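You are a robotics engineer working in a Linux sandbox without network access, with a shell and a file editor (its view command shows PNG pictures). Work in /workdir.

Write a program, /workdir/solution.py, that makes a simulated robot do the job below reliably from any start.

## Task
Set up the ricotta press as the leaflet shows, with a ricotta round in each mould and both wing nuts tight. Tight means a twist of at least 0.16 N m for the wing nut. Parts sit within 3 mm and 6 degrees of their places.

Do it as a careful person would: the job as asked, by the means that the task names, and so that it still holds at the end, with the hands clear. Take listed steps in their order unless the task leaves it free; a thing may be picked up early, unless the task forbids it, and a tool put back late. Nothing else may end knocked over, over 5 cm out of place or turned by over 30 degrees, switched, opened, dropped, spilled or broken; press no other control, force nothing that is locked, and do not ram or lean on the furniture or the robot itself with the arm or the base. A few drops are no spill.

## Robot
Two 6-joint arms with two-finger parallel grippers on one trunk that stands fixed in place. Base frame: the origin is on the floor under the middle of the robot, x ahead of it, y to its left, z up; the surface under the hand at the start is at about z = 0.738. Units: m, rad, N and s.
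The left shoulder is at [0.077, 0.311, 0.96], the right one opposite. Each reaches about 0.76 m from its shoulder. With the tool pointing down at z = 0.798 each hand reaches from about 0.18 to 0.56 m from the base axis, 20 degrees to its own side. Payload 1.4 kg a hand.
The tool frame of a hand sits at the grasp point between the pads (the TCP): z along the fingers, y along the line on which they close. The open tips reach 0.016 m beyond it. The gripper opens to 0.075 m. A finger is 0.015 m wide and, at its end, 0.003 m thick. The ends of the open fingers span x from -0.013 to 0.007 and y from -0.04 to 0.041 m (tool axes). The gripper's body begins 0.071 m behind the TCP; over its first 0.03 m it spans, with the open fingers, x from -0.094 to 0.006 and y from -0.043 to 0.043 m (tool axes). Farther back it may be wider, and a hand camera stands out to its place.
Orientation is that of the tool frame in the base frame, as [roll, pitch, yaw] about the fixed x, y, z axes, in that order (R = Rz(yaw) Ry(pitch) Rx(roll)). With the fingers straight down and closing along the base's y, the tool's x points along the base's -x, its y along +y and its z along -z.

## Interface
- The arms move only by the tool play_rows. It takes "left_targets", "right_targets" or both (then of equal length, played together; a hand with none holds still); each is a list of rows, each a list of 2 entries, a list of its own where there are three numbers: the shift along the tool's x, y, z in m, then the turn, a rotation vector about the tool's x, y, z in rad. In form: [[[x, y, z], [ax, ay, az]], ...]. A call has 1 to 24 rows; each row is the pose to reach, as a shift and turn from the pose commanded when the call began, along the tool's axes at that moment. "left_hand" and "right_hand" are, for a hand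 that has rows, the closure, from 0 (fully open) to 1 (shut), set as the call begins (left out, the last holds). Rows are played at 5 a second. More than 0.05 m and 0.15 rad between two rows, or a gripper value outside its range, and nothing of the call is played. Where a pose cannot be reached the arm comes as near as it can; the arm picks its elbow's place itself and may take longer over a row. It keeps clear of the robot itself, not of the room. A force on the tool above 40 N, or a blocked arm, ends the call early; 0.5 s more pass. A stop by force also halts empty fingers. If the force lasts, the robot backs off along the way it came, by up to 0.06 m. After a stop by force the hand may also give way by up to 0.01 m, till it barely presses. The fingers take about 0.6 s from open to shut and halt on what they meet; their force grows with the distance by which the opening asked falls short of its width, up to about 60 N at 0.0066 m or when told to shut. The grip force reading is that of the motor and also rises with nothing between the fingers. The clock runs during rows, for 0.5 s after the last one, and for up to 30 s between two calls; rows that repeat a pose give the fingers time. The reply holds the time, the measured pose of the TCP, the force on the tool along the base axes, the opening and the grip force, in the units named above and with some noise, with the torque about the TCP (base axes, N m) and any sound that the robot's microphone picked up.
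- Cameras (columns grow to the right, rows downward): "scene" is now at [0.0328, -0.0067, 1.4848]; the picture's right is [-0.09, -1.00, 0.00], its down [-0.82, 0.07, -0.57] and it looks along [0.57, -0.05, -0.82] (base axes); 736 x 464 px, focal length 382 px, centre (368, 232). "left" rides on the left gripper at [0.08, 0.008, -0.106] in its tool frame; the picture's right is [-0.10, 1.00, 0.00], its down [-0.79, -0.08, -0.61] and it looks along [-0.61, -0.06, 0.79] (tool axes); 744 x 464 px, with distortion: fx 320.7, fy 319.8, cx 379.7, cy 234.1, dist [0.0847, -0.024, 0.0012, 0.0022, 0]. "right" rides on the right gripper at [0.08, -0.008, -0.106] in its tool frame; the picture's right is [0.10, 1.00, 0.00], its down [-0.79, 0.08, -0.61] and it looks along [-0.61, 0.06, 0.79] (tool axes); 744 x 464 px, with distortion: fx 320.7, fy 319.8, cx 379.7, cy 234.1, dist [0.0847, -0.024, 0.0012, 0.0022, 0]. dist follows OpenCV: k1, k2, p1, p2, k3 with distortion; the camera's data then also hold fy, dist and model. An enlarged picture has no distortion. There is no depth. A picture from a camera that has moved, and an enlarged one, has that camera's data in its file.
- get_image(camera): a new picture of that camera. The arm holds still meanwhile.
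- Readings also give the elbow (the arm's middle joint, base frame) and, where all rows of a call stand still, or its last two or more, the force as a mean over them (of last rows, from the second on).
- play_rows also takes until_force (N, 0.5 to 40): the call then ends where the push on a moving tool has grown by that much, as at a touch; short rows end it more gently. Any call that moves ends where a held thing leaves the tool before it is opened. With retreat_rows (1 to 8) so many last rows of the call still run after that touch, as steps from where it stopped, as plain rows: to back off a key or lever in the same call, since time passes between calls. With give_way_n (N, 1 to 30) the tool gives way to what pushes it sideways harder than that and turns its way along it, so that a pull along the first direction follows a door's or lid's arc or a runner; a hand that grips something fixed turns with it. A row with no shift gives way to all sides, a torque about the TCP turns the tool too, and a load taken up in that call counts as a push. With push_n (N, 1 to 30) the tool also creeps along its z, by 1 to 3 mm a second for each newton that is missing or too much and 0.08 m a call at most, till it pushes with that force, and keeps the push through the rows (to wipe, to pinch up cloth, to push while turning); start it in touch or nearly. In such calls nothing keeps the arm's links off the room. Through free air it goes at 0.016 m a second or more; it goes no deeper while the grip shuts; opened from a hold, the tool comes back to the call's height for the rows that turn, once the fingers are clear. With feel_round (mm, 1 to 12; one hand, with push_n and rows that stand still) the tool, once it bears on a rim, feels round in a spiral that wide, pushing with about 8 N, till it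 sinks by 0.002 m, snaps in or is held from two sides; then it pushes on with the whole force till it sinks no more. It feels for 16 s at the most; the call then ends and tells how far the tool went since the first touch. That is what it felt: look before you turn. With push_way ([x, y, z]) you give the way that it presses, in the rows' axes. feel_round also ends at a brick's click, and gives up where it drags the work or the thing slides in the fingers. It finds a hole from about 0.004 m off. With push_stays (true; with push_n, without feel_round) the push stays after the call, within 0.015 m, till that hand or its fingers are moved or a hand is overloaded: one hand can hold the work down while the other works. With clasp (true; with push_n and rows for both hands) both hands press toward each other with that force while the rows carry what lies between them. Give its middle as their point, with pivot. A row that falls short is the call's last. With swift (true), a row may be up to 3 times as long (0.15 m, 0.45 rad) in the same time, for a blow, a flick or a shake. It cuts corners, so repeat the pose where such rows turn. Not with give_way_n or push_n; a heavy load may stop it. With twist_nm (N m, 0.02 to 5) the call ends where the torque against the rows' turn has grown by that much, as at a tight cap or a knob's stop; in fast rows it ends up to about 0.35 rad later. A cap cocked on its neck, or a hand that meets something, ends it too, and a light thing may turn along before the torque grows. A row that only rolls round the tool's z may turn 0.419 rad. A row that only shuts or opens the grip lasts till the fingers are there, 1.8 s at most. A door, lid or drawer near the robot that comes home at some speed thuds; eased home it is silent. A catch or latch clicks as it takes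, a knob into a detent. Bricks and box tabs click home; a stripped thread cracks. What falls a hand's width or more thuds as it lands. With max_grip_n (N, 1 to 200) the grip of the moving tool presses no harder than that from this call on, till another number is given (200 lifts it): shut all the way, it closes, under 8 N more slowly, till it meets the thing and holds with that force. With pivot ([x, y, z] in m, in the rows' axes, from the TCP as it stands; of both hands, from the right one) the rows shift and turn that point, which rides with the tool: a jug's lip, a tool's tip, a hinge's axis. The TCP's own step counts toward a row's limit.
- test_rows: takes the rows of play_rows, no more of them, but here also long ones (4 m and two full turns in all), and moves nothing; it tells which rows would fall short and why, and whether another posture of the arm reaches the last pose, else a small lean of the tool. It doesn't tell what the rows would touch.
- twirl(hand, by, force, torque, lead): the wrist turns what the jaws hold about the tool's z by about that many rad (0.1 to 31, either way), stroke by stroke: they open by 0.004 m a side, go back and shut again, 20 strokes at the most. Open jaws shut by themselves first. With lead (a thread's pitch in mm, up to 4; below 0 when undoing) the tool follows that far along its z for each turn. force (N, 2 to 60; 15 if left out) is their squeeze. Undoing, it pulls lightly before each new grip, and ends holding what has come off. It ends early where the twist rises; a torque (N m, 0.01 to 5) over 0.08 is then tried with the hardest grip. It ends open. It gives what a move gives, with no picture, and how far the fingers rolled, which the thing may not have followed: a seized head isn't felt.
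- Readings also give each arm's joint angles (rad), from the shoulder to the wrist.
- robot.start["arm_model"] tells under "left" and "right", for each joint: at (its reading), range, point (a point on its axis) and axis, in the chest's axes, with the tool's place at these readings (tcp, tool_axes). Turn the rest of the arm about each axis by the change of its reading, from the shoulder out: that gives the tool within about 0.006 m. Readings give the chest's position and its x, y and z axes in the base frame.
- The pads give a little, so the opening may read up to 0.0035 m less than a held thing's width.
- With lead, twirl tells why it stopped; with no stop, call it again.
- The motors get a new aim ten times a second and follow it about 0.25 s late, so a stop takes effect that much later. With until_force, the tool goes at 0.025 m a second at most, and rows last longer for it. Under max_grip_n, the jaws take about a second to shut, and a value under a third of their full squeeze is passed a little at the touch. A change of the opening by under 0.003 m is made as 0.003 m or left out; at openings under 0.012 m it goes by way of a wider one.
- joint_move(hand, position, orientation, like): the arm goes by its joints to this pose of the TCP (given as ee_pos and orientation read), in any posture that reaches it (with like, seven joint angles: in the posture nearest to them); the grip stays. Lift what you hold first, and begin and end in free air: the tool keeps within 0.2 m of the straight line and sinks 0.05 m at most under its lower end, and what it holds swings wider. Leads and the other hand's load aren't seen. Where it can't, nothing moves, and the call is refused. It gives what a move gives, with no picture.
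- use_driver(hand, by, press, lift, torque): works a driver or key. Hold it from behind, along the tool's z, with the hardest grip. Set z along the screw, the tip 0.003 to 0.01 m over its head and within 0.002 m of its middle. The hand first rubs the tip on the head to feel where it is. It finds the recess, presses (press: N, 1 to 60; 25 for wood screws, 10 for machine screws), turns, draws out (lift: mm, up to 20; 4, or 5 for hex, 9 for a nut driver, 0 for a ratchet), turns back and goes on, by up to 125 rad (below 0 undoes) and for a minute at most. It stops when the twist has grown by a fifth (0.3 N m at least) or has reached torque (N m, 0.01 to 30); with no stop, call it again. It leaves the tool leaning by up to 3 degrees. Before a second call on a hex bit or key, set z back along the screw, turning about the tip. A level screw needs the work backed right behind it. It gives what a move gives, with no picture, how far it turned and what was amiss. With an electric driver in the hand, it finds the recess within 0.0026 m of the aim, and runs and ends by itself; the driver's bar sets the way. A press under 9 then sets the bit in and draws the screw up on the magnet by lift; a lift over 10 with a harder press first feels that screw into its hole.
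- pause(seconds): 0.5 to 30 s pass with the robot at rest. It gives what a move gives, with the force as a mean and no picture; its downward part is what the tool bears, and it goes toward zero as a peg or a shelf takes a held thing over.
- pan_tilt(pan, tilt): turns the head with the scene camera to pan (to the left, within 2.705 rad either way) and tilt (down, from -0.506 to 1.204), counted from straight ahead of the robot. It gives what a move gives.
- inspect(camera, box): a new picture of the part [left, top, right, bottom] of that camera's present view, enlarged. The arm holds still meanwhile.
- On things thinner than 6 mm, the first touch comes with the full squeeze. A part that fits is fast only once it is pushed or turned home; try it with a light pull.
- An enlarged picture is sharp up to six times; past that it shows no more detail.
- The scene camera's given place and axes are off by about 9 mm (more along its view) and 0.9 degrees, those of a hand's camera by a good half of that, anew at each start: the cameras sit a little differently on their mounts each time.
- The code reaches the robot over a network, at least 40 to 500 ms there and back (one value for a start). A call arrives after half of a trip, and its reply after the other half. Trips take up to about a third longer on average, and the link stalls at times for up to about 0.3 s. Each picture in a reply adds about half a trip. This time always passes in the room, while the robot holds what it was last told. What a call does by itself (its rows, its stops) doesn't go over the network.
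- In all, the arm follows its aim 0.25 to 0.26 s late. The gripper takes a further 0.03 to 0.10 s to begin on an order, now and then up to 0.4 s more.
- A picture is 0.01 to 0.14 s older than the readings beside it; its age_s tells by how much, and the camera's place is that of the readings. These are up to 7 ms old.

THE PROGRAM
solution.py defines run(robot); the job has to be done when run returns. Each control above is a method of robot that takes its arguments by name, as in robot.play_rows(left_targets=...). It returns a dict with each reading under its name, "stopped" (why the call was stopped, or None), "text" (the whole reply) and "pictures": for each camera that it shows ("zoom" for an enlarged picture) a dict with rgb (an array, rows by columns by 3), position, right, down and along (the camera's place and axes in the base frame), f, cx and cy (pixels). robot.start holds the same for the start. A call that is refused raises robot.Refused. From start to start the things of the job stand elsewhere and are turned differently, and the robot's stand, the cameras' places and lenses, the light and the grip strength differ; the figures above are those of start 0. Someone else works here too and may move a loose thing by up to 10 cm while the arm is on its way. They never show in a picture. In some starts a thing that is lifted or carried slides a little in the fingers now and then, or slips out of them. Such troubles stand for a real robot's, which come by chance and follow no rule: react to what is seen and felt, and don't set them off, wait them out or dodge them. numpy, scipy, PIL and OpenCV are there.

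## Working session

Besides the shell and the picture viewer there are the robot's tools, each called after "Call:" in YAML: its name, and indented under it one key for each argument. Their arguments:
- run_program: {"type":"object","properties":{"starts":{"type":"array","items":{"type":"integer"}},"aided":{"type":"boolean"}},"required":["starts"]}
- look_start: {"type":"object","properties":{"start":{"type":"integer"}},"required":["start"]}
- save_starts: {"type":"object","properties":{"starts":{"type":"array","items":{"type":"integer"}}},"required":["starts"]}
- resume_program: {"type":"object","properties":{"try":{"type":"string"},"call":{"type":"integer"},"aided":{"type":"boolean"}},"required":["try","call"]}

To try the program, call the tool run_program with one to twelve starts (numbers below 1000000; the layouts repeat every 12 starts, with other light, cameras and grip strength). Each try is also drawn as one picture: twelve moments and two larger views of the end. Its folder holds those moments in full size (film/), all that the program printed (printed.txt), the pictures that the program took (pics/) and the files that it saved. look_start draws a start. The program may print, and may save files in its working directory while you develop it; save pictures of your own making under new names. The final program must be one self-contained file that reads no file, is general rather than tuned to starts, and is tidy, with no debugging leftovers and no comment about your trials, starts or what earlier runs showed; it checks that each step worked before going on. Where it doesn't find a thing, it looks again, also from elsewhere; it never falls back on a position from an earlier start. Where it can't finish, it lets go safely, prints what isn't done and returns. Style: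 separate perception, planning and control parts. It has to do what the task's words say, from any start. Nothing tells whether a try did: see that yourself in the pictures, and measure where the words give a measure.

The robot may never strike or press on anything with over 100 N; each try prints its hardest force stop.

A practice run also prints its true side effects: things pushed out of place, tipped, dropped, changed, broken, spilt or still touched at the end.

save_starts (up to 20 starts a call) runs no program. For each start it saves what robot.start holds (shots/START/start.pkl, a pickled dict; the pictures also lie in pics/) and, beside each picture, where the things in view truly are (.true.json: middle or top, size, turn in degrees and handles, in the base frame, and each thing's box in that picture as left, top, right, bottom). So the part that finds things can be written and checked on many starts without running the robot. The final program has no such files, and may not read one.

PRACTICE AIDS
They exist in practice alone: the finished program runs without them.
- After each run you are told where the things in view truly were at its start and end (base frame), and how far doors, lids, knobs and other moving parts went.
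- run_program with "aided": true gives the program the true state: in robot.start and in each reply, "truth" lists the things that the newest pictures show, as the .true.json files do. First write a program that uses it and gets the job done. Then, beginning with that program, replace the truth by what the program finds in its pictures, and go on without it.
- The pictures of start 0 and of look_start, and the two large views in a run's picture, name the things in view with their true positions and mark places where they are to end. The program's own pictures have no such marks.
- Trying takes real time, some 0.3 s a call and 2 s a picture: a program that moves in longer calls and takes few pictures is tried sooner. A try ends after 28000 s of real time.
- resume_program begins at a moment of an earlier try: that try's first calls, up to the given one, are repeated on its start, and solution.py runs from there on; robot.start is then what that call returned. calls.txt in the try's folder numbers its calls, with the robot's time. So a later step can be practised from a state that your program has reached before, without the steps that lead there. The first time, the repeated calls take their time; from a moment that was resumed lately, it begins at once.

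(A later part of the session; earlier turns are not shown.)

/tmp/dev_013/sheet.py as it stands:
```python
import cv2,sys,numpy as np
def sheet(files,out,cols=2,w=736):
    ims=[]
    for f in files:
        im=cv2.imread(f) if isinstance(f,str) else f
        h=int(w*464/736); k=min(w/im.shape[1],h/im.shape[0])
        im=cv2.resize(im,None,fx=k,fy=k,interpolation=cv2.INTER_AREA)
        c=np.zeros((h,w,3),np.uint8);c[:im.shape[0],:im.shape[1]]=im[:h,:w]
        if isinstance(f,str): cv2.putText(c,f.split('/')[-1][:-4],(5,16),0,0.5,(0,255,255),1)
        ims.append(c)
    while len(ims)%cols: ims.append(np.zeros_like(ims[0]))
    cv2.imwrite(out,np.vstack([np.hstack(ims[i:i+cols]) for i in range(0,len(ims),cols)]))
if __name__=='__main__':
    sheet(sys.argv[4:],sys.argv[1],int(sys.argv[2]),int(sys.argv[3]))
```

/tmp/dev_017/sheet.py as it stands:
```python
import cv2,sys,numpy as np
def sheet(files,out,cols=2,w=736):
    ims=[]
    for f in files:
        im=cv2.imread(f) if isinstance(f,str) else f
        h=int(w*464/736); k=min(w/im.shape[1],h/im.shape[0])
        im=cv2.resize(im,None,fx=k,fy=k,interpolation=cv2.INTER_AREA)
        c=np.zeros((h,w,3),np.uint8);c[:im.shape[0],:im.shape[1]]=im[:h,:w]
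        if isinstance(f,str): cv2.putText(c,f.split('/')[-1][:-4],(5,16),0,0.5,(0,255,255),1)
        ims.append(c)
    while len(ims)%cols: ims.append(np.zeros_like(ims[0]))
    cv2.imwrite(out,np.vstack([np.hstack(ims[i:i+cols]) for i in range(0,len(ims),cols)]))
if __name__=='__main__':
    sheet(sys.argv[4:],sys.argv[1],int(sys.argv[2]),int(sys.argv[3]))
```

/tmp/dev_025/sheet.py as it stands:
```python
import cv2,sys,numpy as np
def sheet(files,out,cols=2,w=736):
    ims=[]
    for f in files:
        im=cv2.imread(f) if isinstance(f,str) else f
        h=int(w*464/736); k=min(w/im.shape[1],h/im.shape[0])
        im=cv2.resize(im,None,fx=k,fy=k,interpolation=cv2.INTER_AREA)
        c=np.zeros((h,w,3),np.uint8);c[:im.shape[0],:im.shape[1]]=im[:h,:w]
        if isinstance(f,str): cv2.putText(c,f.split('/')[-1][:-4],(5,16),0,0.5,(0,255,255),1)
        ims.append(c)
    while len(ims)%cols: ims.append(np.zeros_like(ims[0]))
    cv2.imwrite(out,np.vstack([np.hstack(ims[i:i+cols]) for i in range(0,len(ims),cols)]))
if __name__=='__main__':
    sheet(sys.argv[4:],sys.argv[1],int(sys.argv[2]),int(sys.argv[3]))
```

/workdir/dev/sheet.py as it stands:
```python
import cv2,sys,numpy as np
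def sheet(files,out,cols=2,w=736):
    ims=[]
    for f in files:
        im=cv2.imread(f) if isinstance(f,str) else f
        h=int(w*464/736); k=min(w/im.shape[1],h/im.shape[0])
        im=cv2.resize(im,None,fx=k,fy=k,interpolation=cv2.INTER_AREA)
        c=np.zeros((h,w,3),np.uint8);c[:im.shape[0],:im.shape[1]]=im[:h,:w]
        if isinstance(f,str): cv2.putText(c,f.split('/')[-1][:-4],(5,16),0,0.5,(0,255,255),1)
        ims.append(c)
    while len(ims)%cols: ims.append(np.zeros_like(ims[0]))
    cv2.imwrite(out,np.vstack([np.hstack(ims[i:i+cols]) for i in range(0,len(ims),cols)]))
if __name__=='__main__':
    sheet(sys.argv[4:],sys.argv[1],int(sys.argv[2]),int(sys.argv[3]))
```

Call:
run_program:
  starts: [156,157,158,159,160,161,162,163,164,165,166,167]
  aided: true

```text
start 156: the program ran to its end; ended at 1929 s after 942 calls; force stops 0; side effects: none; picture: runs/026_start156/film.png
truly, at the start (base frame, m): press base middle [0.494, -0.077, 0.819], turned 61.0 degrees; cheese mould middle [0.64, 0.278, 0.77], turned -85.0 degrees; ricotta round middle [0.544, 0.269, 0.762], turned -85.0 degrees; wooden follower middle [0.448, 0.26, 0.765], turned -85.0 degrees; rod spacer middle [0.513, -0.392, 0.751], turned -99.0 degrees; cheese mould middle [0.648, 0.193, 0.77], turned -85.0 degrees; ricotta round middle [0.552, 0.184, 0.762], turned -85.0 degrees; wooden follower middle [0.455, 0.175, 0.765], turned -85.0 degrees; rod spacer middle [0.576, -0.402, 0.751], turned -99.0 degrees; pressing bar middle [0.489, -0.322, 0.75], turned -9.0 degrees; wing nut middle [0.445, -0.381, 0.752], turned -99.0 degrees; wing nut middle [0.381, -0.372, 0.752], turned -99.0 degrees; press bar tray middle [0.483, -0.357, 0.744], turned -99.0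 degrees; curd tray middle [0.548, 0.227, 0.744], turned -85.0 degrees
truly, at the end (base frame, m): press base middle [0.398, -0.012, 0.819], turned 88.0 degrees; cheese mould middle [0.394, 0.025, 0.79], turned -51.0 degrees; wooden follower middle [0.395, 0.025, 0.829], turned -111.0 degrees; rod spacer middle [0.388, -0.104, 0.876], turned -175.0 degrees; cheese mould middle [0.39, -0.048, 0.79], turned -132.0 degrees; ricotta round middle [0.391, -0.048, 0.786], turned -131.0 degrees; wooden follower middle [0.39, -0.047, 0.829], turned -161.0 degrees; rod spacer middle [0.396, 0.08, 0.876], turned -54.0 degrees; pressing bar middle [0.392, -0.011, 0.86], turned 87.0 degrees; wing nut middle [0.389, -0.104, 0.896], turned -176.0 degrees; wing nut middle [0.396, 0.08, 0.896], turned -165.0 degrees; press bar tray middle [0.487, -0.357, 0.744], turned -99.0 degrees
Done: the press is set up; twists on the nuts 0.30 and 0.32 N m.

start 157: the program ran to its end; ended at 2050 s after 936 calls; force stops 0; side effects: none; picture: runs/026_start157/film.png
truly, at the start (base frame, m): press base middle [0.501, 0.029, 0.833], turned -78.0 degrees; cheese mould middle [0.606, 0.34, 0.777], turned -90.0 degrees; ricotta round middle [0.507, 0.34, 0.768], turned -90.0 degrees; wooden follower middle [0.408, 0.34, 0.772], turned -90.0 degrees; rod spacer middle [0.499, -0.281, 0.755], turned -106.0 degrees; cheese mould middle [0.606, 0.247, 0.777], turned -90.0 degrees; ricotta round middle [0.507, 0.247, 0.768], turned -90.0 degrees; wooden follower middle [0.408, 0.247, 0.772], turned -90.0 degrees; pressing bar middle [0.481, -0.21, 0.753], turned -16.0 degrees; wing nut middle [0.43, -0.261, 0.757], turned -106.0 degrees; wing nut middle [0.366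, -0.242, 0.757], turned -106.0 degrees; press bar tray middle [0.472, -0.243, 0.747], turned -106.0 degrees; curd tray middle [0.507, 0.293, 0.747], turned -90.0 degrees
truly, at the end (base frame, m): press base middle [0.373, 0.03, 0.833], turned -84.0 degrees; cheese mould middle [0.377, 0.072, 0.8], turned -36.0 degrees; ricotta round middle [0.376, 0.073, 0.796], turned -125.0 degrees; wooden follower middle [0.377, 0.072, 0.845], turned -141.0 degrees; rod spacer middle [0.392, -0.074, 0.899], turned -73.0 degrees; cheese mould middle [0.384, -0.012, 0.8], turned -154.0 degrees; wooden follower middle [0.385, -0.011, 0.845], turned -44.0 degrees; rod spacer middle [0.369, 0.134, 0.899], turned -23.0 degrees; pressing bar middle [0.38, 0.031, 0.88], turned 96.0 degrees; wing nut middle [0.392, -0.074, 0.922], turned -3.0 degrees; wing nut middle [0.369, 0.135, 0.922], turned -78.0 degrees; press bar tray middle [0.472, -0.243, 0.747], turned -106.0 degrees; curd tray middle [0.507, 0.293, 0.747], turned -90.0 degrees
Trouble: the follower is not where it was.
Trouble: the nut is not where it was.
Done: the press is set up; twists on the nuts 0.31 and 0.32 N m.

start 158: the program ran to its end; ended at 1810 s after 961 calls; force stops 0; side effects: none; picture: runs/026_start158/film.png
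truly, at the start (base frame, m): press base middle [0.535, -0.015, 0.839], turned 149.0 degrees; cheese mould middle [0.667, 0.278, 0.782], turned -110.0 degrees; ricotta round middle [0.573, 0.313, 0.773], turned -110.0 degrees; wooden follower middle [0.479, 0.348, 0.776], turned -110.0 degrees; rod spacer middle [0.558, -0.307, 0.76], turned -86.0 degrees; cheese mould middle [0.637, 0.197, 0.782], turned -110.0 degrees; ricotta round middle [0.543, 0.232, 0.773], turned -110.0 degrees; wooden follower middle [0.449, 0.267, 0.776], turned -110.0 degrees; rod spacer middle [0.622, -0.302, 0.76], turned -86.0 degrees; pressing bar middle [0.518, -0.242, 0.758], turned 4.0 degrees; wing nut middle [0.488, -0.312, 0.761], turned -86.0 degrees; wing nut middle [0.424, -0.316, 0.761], turned -86.0 degrees; curd tray middle [0.558, 0.273, 0.752], turned -110.0 degrees; press bar tray middle [0.521, -0.278, 0.752], turned -86.0 degrees
truly, at the end (base frame, m): press base middle [0.397, -0.004, 0.839], turned 88.0 degrees; cheese mould middle [0.389, -0.046, 0.805], turned -115.0 degrees; ricotta round middle [0.391, -0.046, 0.801], turned 173.0 degrees; wooden follower middle [0.39, -0.047, 0.851], turned 157.0 degrees; rod spacer middle [0.386, -0.109, 0.905], turned -68.0 degrees; cheese mould middle [0.391, 0.04, 0.805], turned -46.0 degrees; ricotta round middle [0.39, 0.04, 0.801], turned -150.0 degrees; wooden follower middle [0.391, 0.039, 0.851], turned -152.0 degrees; rod spacer middle [0.394, 0.102, 0.905], turned -40.0 degrees; pressing bar middle [0.391, -0.003, 0.886], turned 88.0 degrees; wing nut middle [0.394, 0.102, 0.928], turned 99.0 degrees; wing nut middle [0.386, -0.11, 0.928], turned 172.0 degrees; press bar tray middle [0.521, -0.278, 0.752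], turned -86.0 degrees
Done: the press is set up; twists on the nuts 0.30 and 0.37 N m.

start 159: the program ran to its end; ended at 1658 s after 923 calls; force stops 0; side effects: none; picture: runs/026_start159/film.png
truly, at the start (base frame, m): press base middle [0.453, 0.01, 0.836], turned 71.0 degrees; cheese mould middle [0.581, 0.341, 0.778], turned -103.0 degrees; ricotta round middle [0.491, 0.362, 0.77], turned -103.0 degrees; wooden follower middle [0.401, 0.382, 0.773], turned -103.0 degrees; rod spacer middle [0.474, -0.283, 0.757], turned -102.0 degrees; cheese mould middle [0.562, 0.254, 0.778], turned -103.0 degrees; ricotta round middle [0.471, 0.274, 0.77], turned -103.0 degrees; wooden follower middle [0.381, 0.295, 0.773], turned -103.0 degrees; rod spacer middle [0.542, -0.298, 0.757], turned -102.0 degrees; pressing bar middle [0.451, -0.214, 0.755], turned -12.0 degrees; wing nut middle [0.401, -0.267, 0.758], turned -102.0 degrees; wing nut middle [0.333, -0.252, 0.758], turned -102.0 degrees; press bar tray middle [0.444, -0.247, 0.748], turned -102.0 degrees; curd tray middle [0.481, 0.318, 0.748], turned -103.0 degrees
truly, at the end (base frame, m): press base middle [0.37, 0.024, 0.836], turned 98.0 degrees; cheese mould middle [0.37, -0.019, 0.802], turned -149.0 degrees; ricotta round middle [0.355, 0.066, 0.798], turned -154.0 degrees; wooden follower middle [0.37, -0.02, 0.848], turned -74.0 degrees; rod spacer middle [0.379, -0.082, 0.903], turned -100.0 degrees; cheese mould middle [0.357, 0.066, 0.802], turned -157.0 degrees; wooden follower middle [0.357, 0.066, 0.848], turned -140.0 degrees; rod spacer middle [0.348, 0.129, 0.903], turned -3.0 degrees; pressing bar middle [0.363, 0.022, 0.883], turned 98.0 degrees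; wing nut middle [0.378, -0.083, 0.926], turned -92.0 degrees; wing nut middle [0.348, 0.129, 0.926], turned 90.0 degrees; curd tray middle [0.481, 0.318, 0.748], turned -103.0 degrees; press bar tray middle [0.445, -0.247, 0.748], turned -102.0 degrees
Trouble: the mould is not where it was.
Done: the press is set up; twists on the nuts 0.32 and 0.41 N m.

start 160: the program ran to its end; ended at 1950 s after 962 calls; force stops 0; side effects: none; picture: runs/026_start160/film.png
truly, at the start (base frame, m): press base middle [0.509, 0.125, 0.836], turned -51.0 degrees; cheese mould middle [0.58, 0.46, 0.783], turned -99.0 degrees; ricotta round middle [0.49, 0.475, 0.774], turned -99.0 degrees; wooden follower middle [0.4, 0.489, 0.777], turned -99.0 degrees; rod spacer middle [0.579, -0.171, 0.762], turned -84.0 degrees; cheese mould middle [0.564, 0.367, 0.783], turned -99.0 degrees; ricotta round middle [0.475, 0.382, 0.774], turned -99.0 degrees; wooden follower middle [0.385, 0.397, 0.777], turned -99.0 degrees; rod spacer middle [0.647, -0.164, 0.762], turned -84.0 degrees; pressing bar middle [0.536, -0.107, 0.76], turned 6.0 degrees; wing nut middle [0.505, -0.178, 0.763], turned -84.0 degrees; wing nut middle [0.437, -0.185, 0.763], turned -84.0 degrees; curd tray middle [0.482, 0.428, 0.754], turned -99.0 degrees; press bar tray middle [0.539, -0.143, 0.754], turned -84.0 degrees
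truly, at the end (base frame, m): press base middle [0.382, 0.073, 0.836], turned -85.0 degrees; cheese mould middle [0.392, 0.034, 0.805], turned 170.0 degrees; ricotta round middle [0.384, 0.115, 0.801], turned -172.0 degrees; wooden follower middle [0.391, 0.034, 0.848], turned 147.0 degrees; rod spacer middle [0.38, 0.174, 0.899], turned -60.0 degrees; cheese mould middle [0.384, 0.114, 0.805], turned -74.0 degrees; ricotta round middle [0.393, 0.033, 0.801], turned -79.0 degrees; wooden follower middle [0.384, 0.115, 0.848], turned -147.0 degrees; rod spacer middle [0.397, -0.026, 0.899], turned -61.0 degrees; pressing bar middle [0.389, 0.074, 0.881], turned 95.0 degrees; wing nut middle [0.398, -0.026, 0.921], turned -90.0 degrees; wing nut middle [0.38, 0.174, 0.921], turned -107.0 degrees; curd tray middle [0.482, 0.428, 0.754], turned -99.0 degrees
Trouble: the right arm stopped in row 7 (right hand): the held thing left the tool; the commanded pose is now the measured one.
Trouble: the fingers did not close on the spacer.
Trouble: the press is not where it was.
Done: the press is set up; twists on the nuts 0.30 and 0.48 N m.

start 161: the program ran to its end; ended at 2016 s after 903 calls; force stops 0; side effects: none; picture: runs/026_start161/film.png
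truly, at the start (base frame, m): press base middle [0.471, 0.001, 0.816], turned 20.0 degrees; cheese mould middle [0.628, 0.295, 0.765], turned -90.0 degrees; ricotta round middle [0.536, 0.295, 0.757], turned -90.0 degrees; wooden follower middle [0.445, 0.294, 0.76], turned -90.0 degrees; rod spacer middle [0.502, -0.299, 0.746], turned -90.0 degrees; cheese mould middle [0.628, 0.196, 0.765], turned -90.0 degrees; ricotta round middle [0.536, 0.196, 0.757], turned -90.0 degrees; wooden follower middle [0.445, 0.196, 0.76], turned -90.0 degrees; rod spacer middle [0.567, -0.298, 0.746], turned -90.0 degrees; pressing bar middle [0.466, -0.237, 0.744], turned 0.0 degrees; wing nut middle [0.432, -0.299, 0.747], turned -90.0 degrees; wing nut middle [0.367, -0.299, 0.747], turned -90.0 degrees; curd tray middle [0.536, 0.245, 0.738], turned -90.0 degrees; press bar tray middle [0.467, -0.27, 0.738], turned -90.0 degrees
truly, at the end (base frame, m): press base middle [0.391, 0.015, 0.816], turned 95.0 degrees; cheese mould middle [0.381, 0.053, 0.786], turned -54.0 degrees; ricotta round middle [0.39, -0.022, 0.782], turned 179.0 degrees; wooden follower middle [0.382, 0.052, 0.827], turned -129.0 degrees; rod spacer middle [0.393, -0.08, 0.876], turned -60.0 degrees; cheese mould middle [0.388, -0.023, 0.786], turned -136.0 degrees; ricotta round middle [0.383, 0.054, 0.782], turned -129.0 degrees; wooden follower middle [0.389, -0.023, 0.827], turned -165.0 degrees; rod spacer middle [0.376, 0.111, 0.876], turned -38.0 degrees; pressing bar middle [0.384, 0.015, 0.859], turned 95.0 degrees; wing nut middle [0.376, 0.11, 0.897], turned 14.0 degrees; wing nut middle [0.393, -0.081, 0.897], turned 92.0 degrees; press bar tray middle [0.466, -0.27, 0.738], turned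 -90.0 degrees
Done: the press is set up; twists on the nuts 0.30 and 0.39 N m.

start 162: the program ran to its end; ended at 1784 s after 991 calls; force stops 0; side effects: none; picture: runs/026_start162/film.png
truly, at the start (base frame, m): press base middle [0.493, -0.075, 0.827], turned -102.0 degrees; cheese mould middle [0.623, 0.221, 0.771], turned -94.0 degrees; ricotta round middle [0.528, 0.228, 0.763], turned -94.0 degrees; wooden follower middle [0.433, 0.234, 0.766], turned -94.0 degrees; rod spacer middle [0.505, -0.389, 0.75], turned -92.0 degrees; cheese mould middle [0.616, 0.129, 0.771], turned -94.0 degrees; ricotta round middle [0.521, 0.135, 0.763], turned -94.0 degrees; wooden follower middle [0.426, 0.142, 0.766], turned -94.0 degrees; pressing bar middle [0.473, -0.326, 0.748], turned -2.0 degrees; wing nut middle [0.436, -0.386, 0.751], turned -92.0 degrees; wing nut middle [0.372, -0.384, 0.751], turned -92.0 degrees; press bar tray middle [0.472, -0.359, 0.742], turned -92.0 degrees; curd tray middle [0.525, 0.182, 0.742], turned -94.0 degrees
truly, at the end (base frame, m): press base middle [0.348, -0.053, 0.827], turned -94.0 degrees; cheese mould middle [0.359, -0.012, 0.794], turned -38.0 degrees; wooden follower middle [0.353, -0.096, 0.839], turned -150.0 degrees; rod spacer middle [0.363, 0.051, 0.893], turned -33.0 degrees; cheese mould middle [0.353, -0.096, 0.794], turned 167.0 degrees; ricotta round middle [0.36, -0.013, 0.79], turned -128.0 degrees; wooden follower middle [0.359, -0.012, 0.839], turned -113.0 degrees; rod spacer middle [0.349, -0.158, 0.893], turned -53.0 degrees; pressing bar middle [0.355, -0.053, 0.874], turned 86.0 degrees; wing nut middle [0.348, -0.158, 0.916], turned -62.0 degrees; wing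 nut middle [0.363, 0.051, 0.916], turned 162.0 degrees; press bar tray middle [0.472, -0.359, 0.742], turned -92.0 degrees
Done: the press is set up; twists on the nuts 0.32 and 0.32 N m.

start 163: the program ran to its end; ended at 2060 s after 1145 calls; force stops 0; side effects: none; picture: runs/026_start163/film.png
truly, at the start (base frame, m): press base middle [0.447, -0.099, 0.825], turned 166.0 degrees; cheese mould middle [0.572, 0.218, 0.768], turned -92.0 degrees; ricotta round middle [0.477, 0.221, 0.76], turned -92.0 degrees; wooden follower middle [0.383, 0.225, 0.763], turned -92.0 degrees; rod spacer middle [0.456, -0.381, 0.747], turned -90.0 degrees; cheese mould middle [0.569, 0.13, 0.768], turned -92.0 degrees; ricotta round middle [0.474, 0.134, 0.76], turned -92.0 degrees; wooden follower middle [0.38, 0.137, 0.763], turned -92.0 degrees; pressing bar middle [0.42, -0.313, 0.745], turned 0.0 degrees; wing nut middle [0.384, -0.381, 0.748], turned -90.0 degrees; wing nut middle [0.317, -0.382, 0.748], turned -90.0 degrees; press bar tray middle [0.42, -0.35, 0.739], turned -90.0 degrees; curd tray middle [0.476, 0.177, 0.738], turned -92.0 degrees; leaflet middle [0.742, -0.137, 0.865], turned -94.0 degrees
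truly, at the end (base frame, m): press base middle [0.358, -0.034, 0.831], turned -93.0 degrees; cheese mould middle [0.368, 0.009, 0.8], turned -28.0 degrees; ricotta round middle [0.369, 0.007, 0.795], turned -117.0 degrees; wooden follower middle [0.364, -0.079, 0.841], turned -140.0 degrees; rod spacer middle [0.371, 0.067, 0.902], turned -39.0 degrees; cheese mould middle [0.364, -0.076, 0.795], turned -140.0 degrees; ricotta round middle [0.363, -0.077, 0.791], turned -140.0 degrees; wooden follower middle [0.368, 0.005, 0.845], turned -163.0 degrees; rod spacer middle [0.36, -0.144, 0.891], turned -45.0 degrees; pressing bar middle [0.366, -0.038, 0.878], turned 87.0 degrees; wing nut middle [0.36, -0.144, 0.914], turned 92.0 degrees; wing nut middle [0.371, 0.067, 0.925], turned 101.0 degrees; press bar tray middle [0.419, -0.35, 0.739], turned -90.0 degrees
Trouble: the fingers did not close on the rod.
Trouble: the fingers did not close on the rod.
Trouble: the right arm stopped in row 22 (right hand): the held thing left the tool; the commanded pose is now the measured one.
Trouble: the nut is not where it was.
Trouble: the nut is not where it was.
Trouble: the nut is not where it was.
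Trouble: the nut is not where it was.
Trouble: the nut is not where it was.
Trouble: the nut is not where it was.
Trouble: the nut is not where it was.
Done: the press is set up; twists on the nuts 0.30 and 0.31 N m.

start 164: the program ran to its end; ended at 2003 s after 905 calls; force stops 0; side effects: none; picture: runs/026_start164/film.png
truly, at the start (base frame, m): press base middle [0.488, -0.076, 0.839], turned 92.0 degrees; cheese mould middle [0.612, 0.244, 0.782], turned -95.0 degrees; ricotta round middle [0.521, 0.251, 0.774], turned -95.0 degrees; wooden follower middle [0.429, 0.259, 0.777], turned -95.0 degrees; rod spacer middle [0.484, -0.383, 0.762], turned -86.0 degrees; cheese mould middle [0.605, 0.147, 0.782], turned -95.0 degrees; ricotta round middle [0.513, 0.154, 0.774], turned -95.0 degrees; wooden follower middle [0.421, 0.161, 0.777], turned -95.0 degrees; rod spacer middle [0.549, -0.378, 0.762], turned -86.0 degrees; pressing bar middle [0.445, -0.324, 0.76], turned 4.0 degrees; wing nut middle [0.414, -0.388, 0.763], turned -86.0 degrees; wing nut middle [0.349, -0.392, 0.763], turned -86.0 degrees; press bar tray middle [0.447, -0.357, 0.753], turned -86.0 degrees; curd tray middle [0.517, 0.203, 0.753], turned -95.0 degrees
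truly, at the end (base frame, m): press base middle [0.368, -0.046, 0.839], turned 79.0 degrees; cheese mould middle [0.353, -0.087, 0.806], turned -179.0 degrees; wooden follower middle [0.37, -0.004, 0.851], turned -146.0 degrees; rod spacer middle [0.382, 0.058, 0.904], turned -29.0 degrees; cheese mould middle [0.37, -0.004, 0.806], turned -36.0 degrees; ricotta round middle [0.353, -0.087, 0.801], turned -163.0 degrees; wooden follower middle [0.354, -0.086, 0.851], turned -147.0 degrees; rod spacer middle [0.341, -0.148, 0.904], turned -45.0 degrees; pressing bar middle [0.361, -0.045, 0.885], turned 78.0 degrees; wing nut middle [0.34, -0.148, 0.927], turned -78.0 degrees; wing nut middle [0.382, 0.058, 0.927], turned -171.0 degrees; press bar tray middle [0.447, -0.357, 0.753], turned -86.0 degrees
Done: the press is set up; twists on the nuts 0.31 and 0.30 N m.

start 165: the program ran to its end; ended at 1743 s after 909 calls; force stops 0; side effects: none; picture: runs/026_start165/film.png
truly, at the start (base frame, m): press base middle [0.482, -0.056, 0.842], turned -96.0 degrees; cheese mould middle [0.574, 0.279, 0.785], turned -91.0 degrees; ricotta round middle [0.475, 0.282, 0.777], turned -91.0 degrees; wooden follower middle [0.376, 0.284, 0.78], turned -91.0 degrees; rod spacer middle [0.509, -0.331, 0.764], turned -98.0 degrees; cheese mould middle [0.572, 0.187, 0.785], turned -91.0 degrees; ricotta round middle [0.473, 0.189, 0.777], turned -91.0 degrees; wooden follower middle [0.374, 0.191, 0.78], turned -91.0 degrees; rod spacer middle [0.572, -0.34, 0.764], turned -98.0 degrees; pressing bar middle [0.483, -0.263, 0.762], turned -8.0 degrees; wing nut middle [0.44, -0.322, 0.765], turned -98.0 degrees; wing nut middle [0.376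, -0.313, 0.765], turned -98.0 degrees; press bar tray middle [0.478, -0.297, 0.756], turned -98.0 degrees; curd tray middle [0.474, 0.235, 0.755], turned -91.0 degrees
truly, at the end (base frame, m): press base middle [0.363, -0.02, 0.842], turned -86.0 degrees; cheese mould middle [0.368, 0.022, 0.809], turned -60.0 degrees; ricotta round middle [0.375, -0.061, 0.805], turned -169.0 degrees; wooden follower middle [0.375, -0.061, 0.854], turned -154.0 degrees; rod spacer middle [0.378, -0.125, 0.908], turned -91.0 degrees; cheese mould middle [0.374, -0.061, 0.809], turned 175.0 degrees; ricotta round middle [0.368, 0.022, 0.805], turned -130.0 degrees; wooden follower middle [0.368, 0.023, 0.854], turned -119.0 degrees; rod spacer middle [0.362, 0.085, 0.908], turned -39.0 degrees; pressing bar middle [0.37, -0.02, 0.889], turned 94.0 degrees; wing nut middle [0.379, -0.125, 0.931], turned 79.0 degrees; wing nut middle [0.363, 0.085, 0.931], turned -15.0 degrees; press bar tray middle [0.478, -0.297, 0.756], turned -98.0 degrees
Done: the press is set up; twists on the nuts 0.30 and 0.39 N m.

start 166: the program ran to its end; ended at 1823 s after 886 calls; force stops 0; side effects: none; picture: runs/026_start166/film.png
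truly, at the start (base frame, m): press base middle [0.471, 0.014, 0.818], turned -62.0 degrees; cheese mould middle [0.525, 0.372, 0.766], turned -86.0 degrees; ricotta round middle [0.434, 0.366, 0.758], turned -86.0 degrees; wooden follower middle [0.343, 0.359, 0.761], turned -86.0 degrees; rod spacer middle [0.521, -0.281, 0.746], turned -89.0 degrees; cheese mould middle [0.532, 0.276, 0.766], turned -86.0 degrees; ricotta round middle [0.441, 0.269, 0.758], turned -86.0 degrees; wooden follower middle [0.35, 0.263, 0.761], turned -86.0 degrees; rod spacer middle [0.59, -0.279, 0.746], turned -89.0 degrees; pressing bar middle [0.483, -0.217, 0.744], turned 1.0 degrees; wing nut middle [0.447, -0.282, 0.747], turned -89.0 degrees; wing nut middle [0.379, -0.284, 0.747], turned -89.0 degrees; curd tray middle [0.438, 0.318, 0.739], turned -86.0 degrees; press bar tray middle [0.484, -0.252, 0.738], turned -89.0 degrees; leaflet middle [0.75, 0.099, 0.865], turned -80.0 degrees
truly, at the end (base frame, m): press base middle [0.363, -0.002, 0.818], turned -85.0 degrees; cheese mould middle [0.374, -0.041, 0.787], turned 31.0 degrees; ricotta round middle [0.374, -0.041, 0.783], turned -163.0 degrees; wooden follower middle [0.368, 0.037, 0.829], turned -128.0 degrees; rod spacer middle [0.378, -0.099, 0.879], turned -59.0 degrees; cheese mould middle [0.367, 0.037, 0.787], turned 114.0 degrees; ricotta round middle [0.368, 0.036, 0.783], turned -129.0 degrees; wooden follower middle [0.374, -0.041, 0.829], turned -119.0 degrees; rod spacer middle [0.362, 0.097, 0.879], turned 6.0 degrees; pressing bar middle [0.37, -0.001, 0.862], turned 95.0 degrees; wing nut middle [0.362, 0.096, 0.901], turned -89.0 degrees; wing nut middle [0.378, -0.099, 0.901], turned -116.0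 degrees; curd tray middle [0.438, 0.318, 0.739], turned -86.0 degrees
Done: the press is set up; twists on the nuts 0.31 and 0.34 N m.

start 167: the program ran to its end; ended at 2072 s after 1099 calls; force stops 0; side effects: none; picture: runs/026_start167/film.png
truly, at the start (base frame, m): press base middle [0.566, -0.177, 0.833], turned -102.0 degrees; cheese mould middle [0.608, 0.149, 0.775], turned -107.0 degrees; ricotta round middle [0.516, 0.177, 0.766], turned -107.0 degrees; wooden follower middle [0.424, 0.205, 0.769], turned -107.0 degrees; rod spacer middle [0.485, -0.447, 0.753], turned -94.0 degrees; cheese mould middle [0.583, 0.065, 0.775], turned -107.0 degrees; ricotta round middle [0.491, 0.093, 0.766], turned -107.0 degrees; wooden follower middle [0.399, 0.12, 0.769], turned -107.0 degrees; rod spacer middle [0.545, -0.452, 0.753], turned -94.0 degrees; pressing bar middle [0.458, -0.38, 0.751], turned -4.0 degrees; wing nut middle [0.42, -0.442, 0.754], turned -94.0 degrees; wing nut middle [0.36, -0.438, 0.754], turned -94.0 degrees; press bar tray middle [0.455, -0.415, 0.744], turned -94.0 degrees; curd tray middle [0.503, 0.135, 0.744], turned -107.0 degrees
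truly, at the end (base frame, m): press base middle [0.334, -0.097, 0.833], turned -94.0 degrees; cheese mould middle [0.339, -0.142, 0.799], turned 153.0 degrees; ricotta round middle [0.337, -0.141, 0.795], turned 154.0 degrees; wooden follower middle [0.346, -0.055, 0.845], turned -143.0 degrees; rod spacer middle [0.334, -0.205, 0.9], turned -53.0 degrees; cheese mould middle [0.345, -0.055, 0.799], turned -99.0 degrees; ricotta round middle [0.346, -0.054, 0.795], turned -158.0 degrees; wooden follower middle [0.34, -0.142, 0.845], turned -94.0 degrees; rod spacer middle [0.349, 0.009, 0.9], turned -10.0 degrees; pressing bar middle [0.342, -0.097, 0.881], turned 86.0 degrees; wing nut middle [0.333, -0.205, 0.923], turned -172.0 degrees; wing nut middle [0.349, 0.01, 0.923], turned -159.0 degrees; press bar tray middle [0.456, -0.415, 0.744], turned -94.0 degrees
Trouble: the right arm stopped in row 3 (right hand): the held thing left the tool; the commanded pose is now the measured one.
Trouble: the right arm stopped in row 3 (right hand): the held thing left the tool; the commanded pose is now the measured one.
Trouble: the round is not where it was.
Done: the press is set up; twists on the nuts 0.43 and 0.34 N m.
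```

View /workdir/runs/026_start163/film.png

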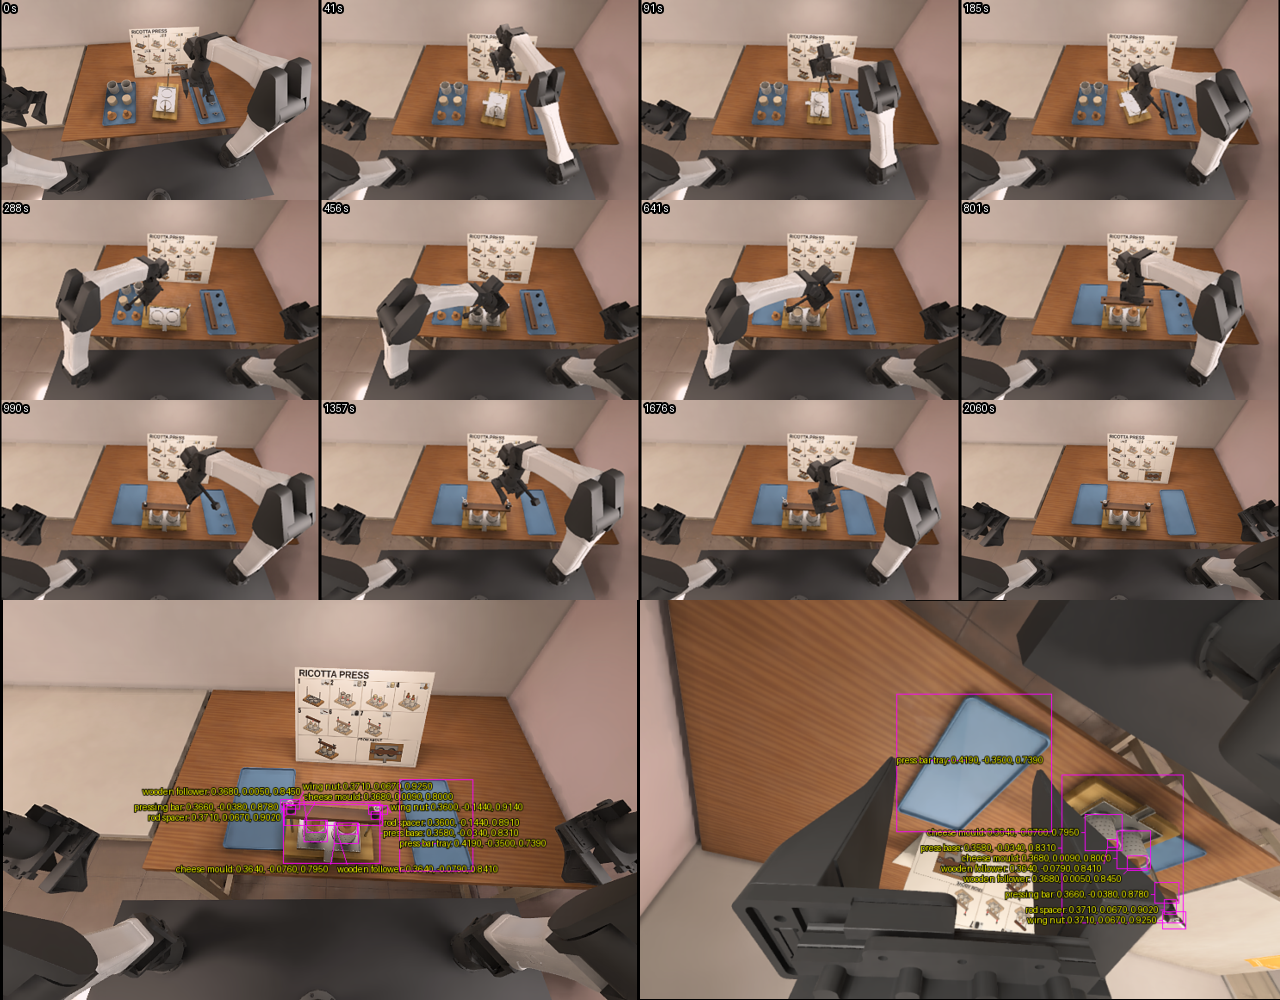

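```bash
cd /workdir; grep -v "fit \|settle\|swing\|truth\|calibrate" runs/026_start163/dbg.txt | sed 's/  */ /g' | awk '$1<200' | cut -c1-150; grep -h caught runs/026_*/dbg.txt | sed 's/array//g;s/  */ /g' | cut -c1-90
```

```text
 15 press [451. -99. 741.] 167 scale 1.033 [('press', [0.447, -0.099, 0.825], 166.0, 0)]
 30 parts ['m', 'm', 'r', 'r', 'b', 'f', 'f', 's', 's', 'n', 'n'] 2 126
 30 >> haul -1
 40 close_in [-0.6 -0.5 0.9] strain [-2.6 -1.2 -7.3]
 42 TROUBLE the fingers did not close on the rod ['get_ready', 'bring_press_near', 'haul']
 48 press [451. -99. 741.] 166 scale 1.033 [('press', [0.447, -0.1, 0.825], 166.0, 0)]
 63 parts ['m', 'm', 'r', 'r', 'b', 'f', 'f', 's', 's', 'n', 'n'] 2 127
 63 >> haul -1
 71 close_in [ -7.3 3.4 -13.9] strain [ -0.1 7.8 -34.4]
 73 TROUBLE the fingers did not close on the rod ['get_ready', 'bring_press_near', 'haul']
 79 press [ 463. -119. 741.] -2 scale 1.033 [('press', [0.457, -0.121, 0.825], 178.0, 0)]
 94 parts ['m', 'm', 'r', 'r', 'b', 'f', 'f', 's', 's', 'n', 'n'] 2 133
 94 >> haul 1
 102 close_in [ 0.5 0.1 -0.7] strain [ 1.4 -0. -5.9]
 115 hauled right [ 463. -119.] -> [442. -79.] 18
 118 press [470. -79. 741.] 16 scale 1.033 [('press', [0.462, -0.081, 0.825], -164.0, 0)]
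 118 >> haul -1
 126 close_in [1.9 0.9 2.9] strain [ 0.5 -1.1 -2. ]
 136 hauled right [470. -79.] -> [ 469. -114.] 31
 138 press [ 464. -115. 741.] 31 scale 1.033 [('press', [0.455, -0.117, 0.825], -149.0, 0)]
 138 >> haul 1
 146 close_in [-0.1 -0.2 0.9] strain [-1.7 -1.3 -8.2]
 152 STOP play_rows stopped in row 22 (right hand): the held thing left the tool; the commanded pose is now the measured one
 152 TROUBLE the right arm stopped in row 22 (right hand): the held thing left the tool; the commanded pose is now the measured one ['get_ready', 'bri
 158 press [411. -53. 741.] 68 scale 1.033 [('press', [0.399, -0.059, 0.83], -112.0, 2)]
 173 parts ['m', 'm', 'r', 'r', 'b', 'f', 'f', 's', 's', 'n', 'n'] 2 116
 173 >> haul 1
 181 close_in [-1.9 0.2 -2.3] strain [-0.5 1. -8.7]
 195 hauled left [411. -53.] -> [369. -44.] 88
 197 press [373. -23. 741.] 87 scale 1.033 [('press', [0.357, -0.034, 0.831], -92.0, 3)]
 198 press [373. -23. 741.] 87 scale 1.033 [('press', [0.357, -0.034, 0.831], -92.0, 3)]
 571 caught True [([-1.5, 1.4, 0.2]), ([ 1.5, -1.8, -0.4]), ([-0.1, 0. , -0.2])]
 616 caught True [([-1. , 2.1, 0.3]), ([ 1. , -1.3, 0.1]), ([0.2, 0.4, 0. ])]
 556 caught True [([-2.3, 1.7, 0.2]), ([ 1.8, -1.3, -0.4]), ([-0.5, 1.1, 0.1])]
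 615 caught True [([-0.9, 1.4, -0.1]), ([ 1.2, -2.1, -0.4]), ([ 0.1, -0.4, -0.2])]
 593 caught True [([-1.3, 1. , 0.4]), ([ 2.7, -2.1, 0.1]), ([ 0.2, -0.1, 0.2])]
 643 caught True [([-0.6, 1.3, 0.2]), ([ 1.2, -2. , -0.2]), ([ 0.1, 0.2, -0.2])]
 545 caught True [([-1.7, 0.9, 0.7]), ([ 1.8, -0.8, -0.2]), ([0.5, 0.1, 0.3])]
 591 caught True [([0.8, 1.4, 1.5]), ([ 0.1, -0.9, 0.7]), ([-0.4, 0.2, 1.7])]
 597 caught True [([-2.5, 1.3, 0. ]), ([ 1.1, -0.5, -0.2]), ([-0.1, 0.1, -0.1])]
 641 caught True [([-1.1, 0.9, 0.2]), ([ 1.4, -1.4, -0.3]), ([ 0. , -0.1, 0. ])]
 555 caught True [([-1.7, 0.9, 0. ]), ([ 2.1, -2.2, 0. ]), ([-0.1, -0.4, -0.1])]
 601 caught True [([-1.1, 1.7, 0. ]), ([ 1.1, -1.1, -0.3]), ([-0.2, 0.2, 0.1])]
 594 caught True [([-2.1, 1.6, 0. ]), ([ 0.8, -0.9, 0.1]), ([-0.5, 0.1, -0.1])]
 645 caught True [([-0.8, 2.2, 0.2]), ([ 0.8, -0.9, 0.1]), ([-0.3, 0.8, -0.1])]
 646 caught False [([-2.7, 2.3, 0.7]), ([ 2. , -1.7, 0.2]), ([-0.1, 0.1, 0.1])]
 672 caught True [([-2.4, 1.9, -0.2]), ([ 0.9, -1.2, 0. ]), ([ 0. , -0.4, -0.1])]
 813 caught True [([-1.6, 2.4, 0.1]), ([ 0.5, -1.1, -0.1]), ([-0.3, 0.3, 0.1])]
 542 caught True [([-1.6, 1.3, 0. ]), ([ 1.3, -1.4, -0.3]), ([ 0.2, -0.4, 0. ])]
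 588 caught True [([-1. , 2.1, 0.5]), ([ 0.5, -1.4, 0.4]), ([-0.4, 0.7, 0.4])]
 538 caught True [([-1.1, 1. , 0.4]), ([ 1.8, -1.6, -0.1]), ([ 0.5, -0.5, 0.1])]
 581 caught True [([-1.2, 2.6, 0.3]), ([ 0.5, -0.6, -0.5]), ([-0.4, 0.6, -0.3])]
 534 caught True [([-2.2, 1.6, 0. ]), ([ 0.8, -0.8, -0.2]), ([-0.7, 0.5, 0.1])]
 578 caught True [([-1. , 2.1, 0. ]), ([ 1.1, -1.4, -0.1]), ([-0.2, 0.9, 0.7])]
 713 caught False [([-3. , 2.3, 2.3]), ([ 4.1, -3.7, 2.3]), ([ 1.5, -0.9, 2.4])]
 721 caught False [([-4.2, 3. , 1.3]), ([ 3.3, -3.1, 1.4]), ([ 0.7, -0.5, 1.2])]
 729 caught False [([-4.2, 3.6, 1.8]), ([ 3.1, -2.6, 2.2]), ([ 0.9, -0.3, 2.1])]
 754 caught False [([-2.9, 2.7, 2.3]), ([ 2.2, -2.5, 2.6]), ([-0.1, -0.2, 2.4])]
 762 caught True [([-2.5, 2.3, 0.1]), ([ 2. , -1.9, 0.3]), ([0. , 0.5, 0.9])]
 808 caught True [([-0.5, 2.6, 0. ]), ([ 0.4, -1.6, 0.2]), ([-0.4, 0.3, -0.1])]
```

```bash
cd /workdir; /tmp/L 026_start163 30 42; /tmp/L 026_start163 63 73; /tmp/L 026_start163 94 102; /tmp/L 026_start163 680 722 | grep -v truth; cd runs/026_start163; ls fit | head -8 | tr '\n' ' '; python3 ../../dev/sheet.py /tmp/a.png 2 700 $(ls fit/003[4-9].jpg fit/006[5-9].jpg fit/009[5-9].jpg fit/068[0-9].jpg 2>/dev/null| head -4)
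```

```text
 30 parts ['m', 'm', 'r', 'r', 'b', 'f', 'f', 's', 's', 'n', 'n'] 2 126
 30 >> haul -1
 33 settle [-0.3 1.2 -2.1] [-0.1 0.1 0.1]
 34 fit locate press 3 sc 0.64 n 49 cost 10.6 [ -3.1 -7. -17.9] [-0.5 7.5 3.2]
 37 settle [ 0.5 -1. 3.5] [-0.3 -0.6 -0.4]
 40 close_in [-0.6 -0.5 0.9] strain [-2.6 -1.2 -7.3]
 42 TROUBLE the fingers did not close on the rod ['get_ready', 'bring_press_near', 'haul']
 63 parts ['m', 'm', 'r', 'r', 'b', 'f', 'f', 's', 's', 'n', 'n'] 2 127
 63 >> haul -1
 66 settle [-0.8 0.8 0.7] [-0.3 0.3 -0.4]
 67 fit locate press 3 sc 0.39 n 71 cost 11.7 [41.6 3.4 -7.9] [-1.9 -6.9 -1.2]
 68 settle [-0.8 1. -0.1] [ 0.1 -0.3 0.2]
 71 close_in [ -7.3 3.4 -13.9] strain [ -0.1 7.8 -34.4]
 73 TROUBLE the fingers did not close on the rod ['get_ready', 'bring_press_near', 'haul']
 94 parts ['m', 'm', 'r', 'r', 'b', 'f', 'f', 's', 's', 'n', 'n'] 2 133
 94 >> haul 1
 97 settle [-0.7 0.7 -1.8] [ 0. 0.4 -0. ]
 98 fit locate press 3 sc 0.73 n 34 cost 19.0 [-53. -16.9 26.3] [ 1.2 2.1 -0.1]
 100 settle [-0.7 0.4 -3. ] [-0.2 0.3 0.1]
 102 close_in [ 0.5 0.1 -0.7] strain [ 1.4 -0. -5.9]
 681 settle [ 0.3 -2. -1.1] [-0.5 0.1 0.1]
 682 fit locate nut 1 sc 0.16 n 101 cost 12.9 [-19. -16.5 -19.4] [-1.2 2.2 -1.6]
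 682 TROUBLE the nut is not where it was ['work', 'install', 'fetch', 'take', 'sight']
 686 fit follow_press press 13 sc 0.59 n 1165 cost 30.2 [-3.4 -0.4 12.1] [ 2.6 -0.2 1.2]
 686 press [385. -25. 719.] 88 scale 1.064 [('press', [0.357, -0.034, 0.831], -92.0, 3)]
 691 parts ['n'] 2 250
 691 >> work
 691 >> install nut
 691 choose right [ 406. -383. 722.] lean 0 end -1 [-90. 5.]
 691 >> take
 694 settle [-1.5 0.9 0.3] [ 0.2 0.4 -0.1]
 695 fit locate nut 1 sc 0.23 n 73 cost 8.9 [-20.5 -16.7 -17.4] [-2.8 2.6 -3.1]
 695 TROUBLE the nut is not where it was ['work', 'install', 'fetch', 'take', 'sight']
 699 fit follow_press press 13 sc 0.58 n 1184 cost 28.6 [-5.6 0.2 11.7] [ 2.5 -0.1 -0. ]
 699 press [385. -25. 719.] 88 scale 1.064 [('press', [0.357, -0.034, 0.831], -92.0, 3)]
 704 parts ['n'] 2 250
 704 >> work
 704 >> install nut
 704 choose right [ 406. -383. 722.] lean 0 end -1 [-90. 5.]
 704 >> take
 707 settle [-0.3 -0.1 0.1] [-0. -0.1 0.2]
 708 fit locate nut 1 sc 0.18 n 103 cost 6.5 [-19.7 -16.5 -11.4] [-2.5 1.6 -2.8]
 708 TROUBLE the nut is not where it was ['work', 'install', 'fetch', 'take', 'sight']
 712 fit follow_press press 13 sc 0.57 n 1184 cost 27.0 [-5.5 0.1 11.6] [ 2.4 -0.1 -0.1]
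 712 press [385. -25. 719.] 88 scale 1.064 [('press', [0.357, -0.034, 0.831], -92.0, 3)]
 717 parts ['n'] 2 250
 717 >> work
 717 >> install nut
 717 choose right [ 406. -383. 722.] lean 0 end -1 [-90. 5.]
 717 >> take
 720 settle [ 1.6 -1.2 0.1] [-0.2 -0.3 -0.1]
 721 fit locate nut 1 sc 0.16 n 121 cost 4.2 [-17.8 2.3 14. ] [-1.2 0.3 -2.2]
 721 TROUBLE the nut is not where it was ['work', 'install', 'fetch', 'take', 'sight']
0034.jpg 0067.jpg 0098.jpg 0122.jpg 0143.jpg 0177.jpg 0217.jpg 0219.jpg 
```

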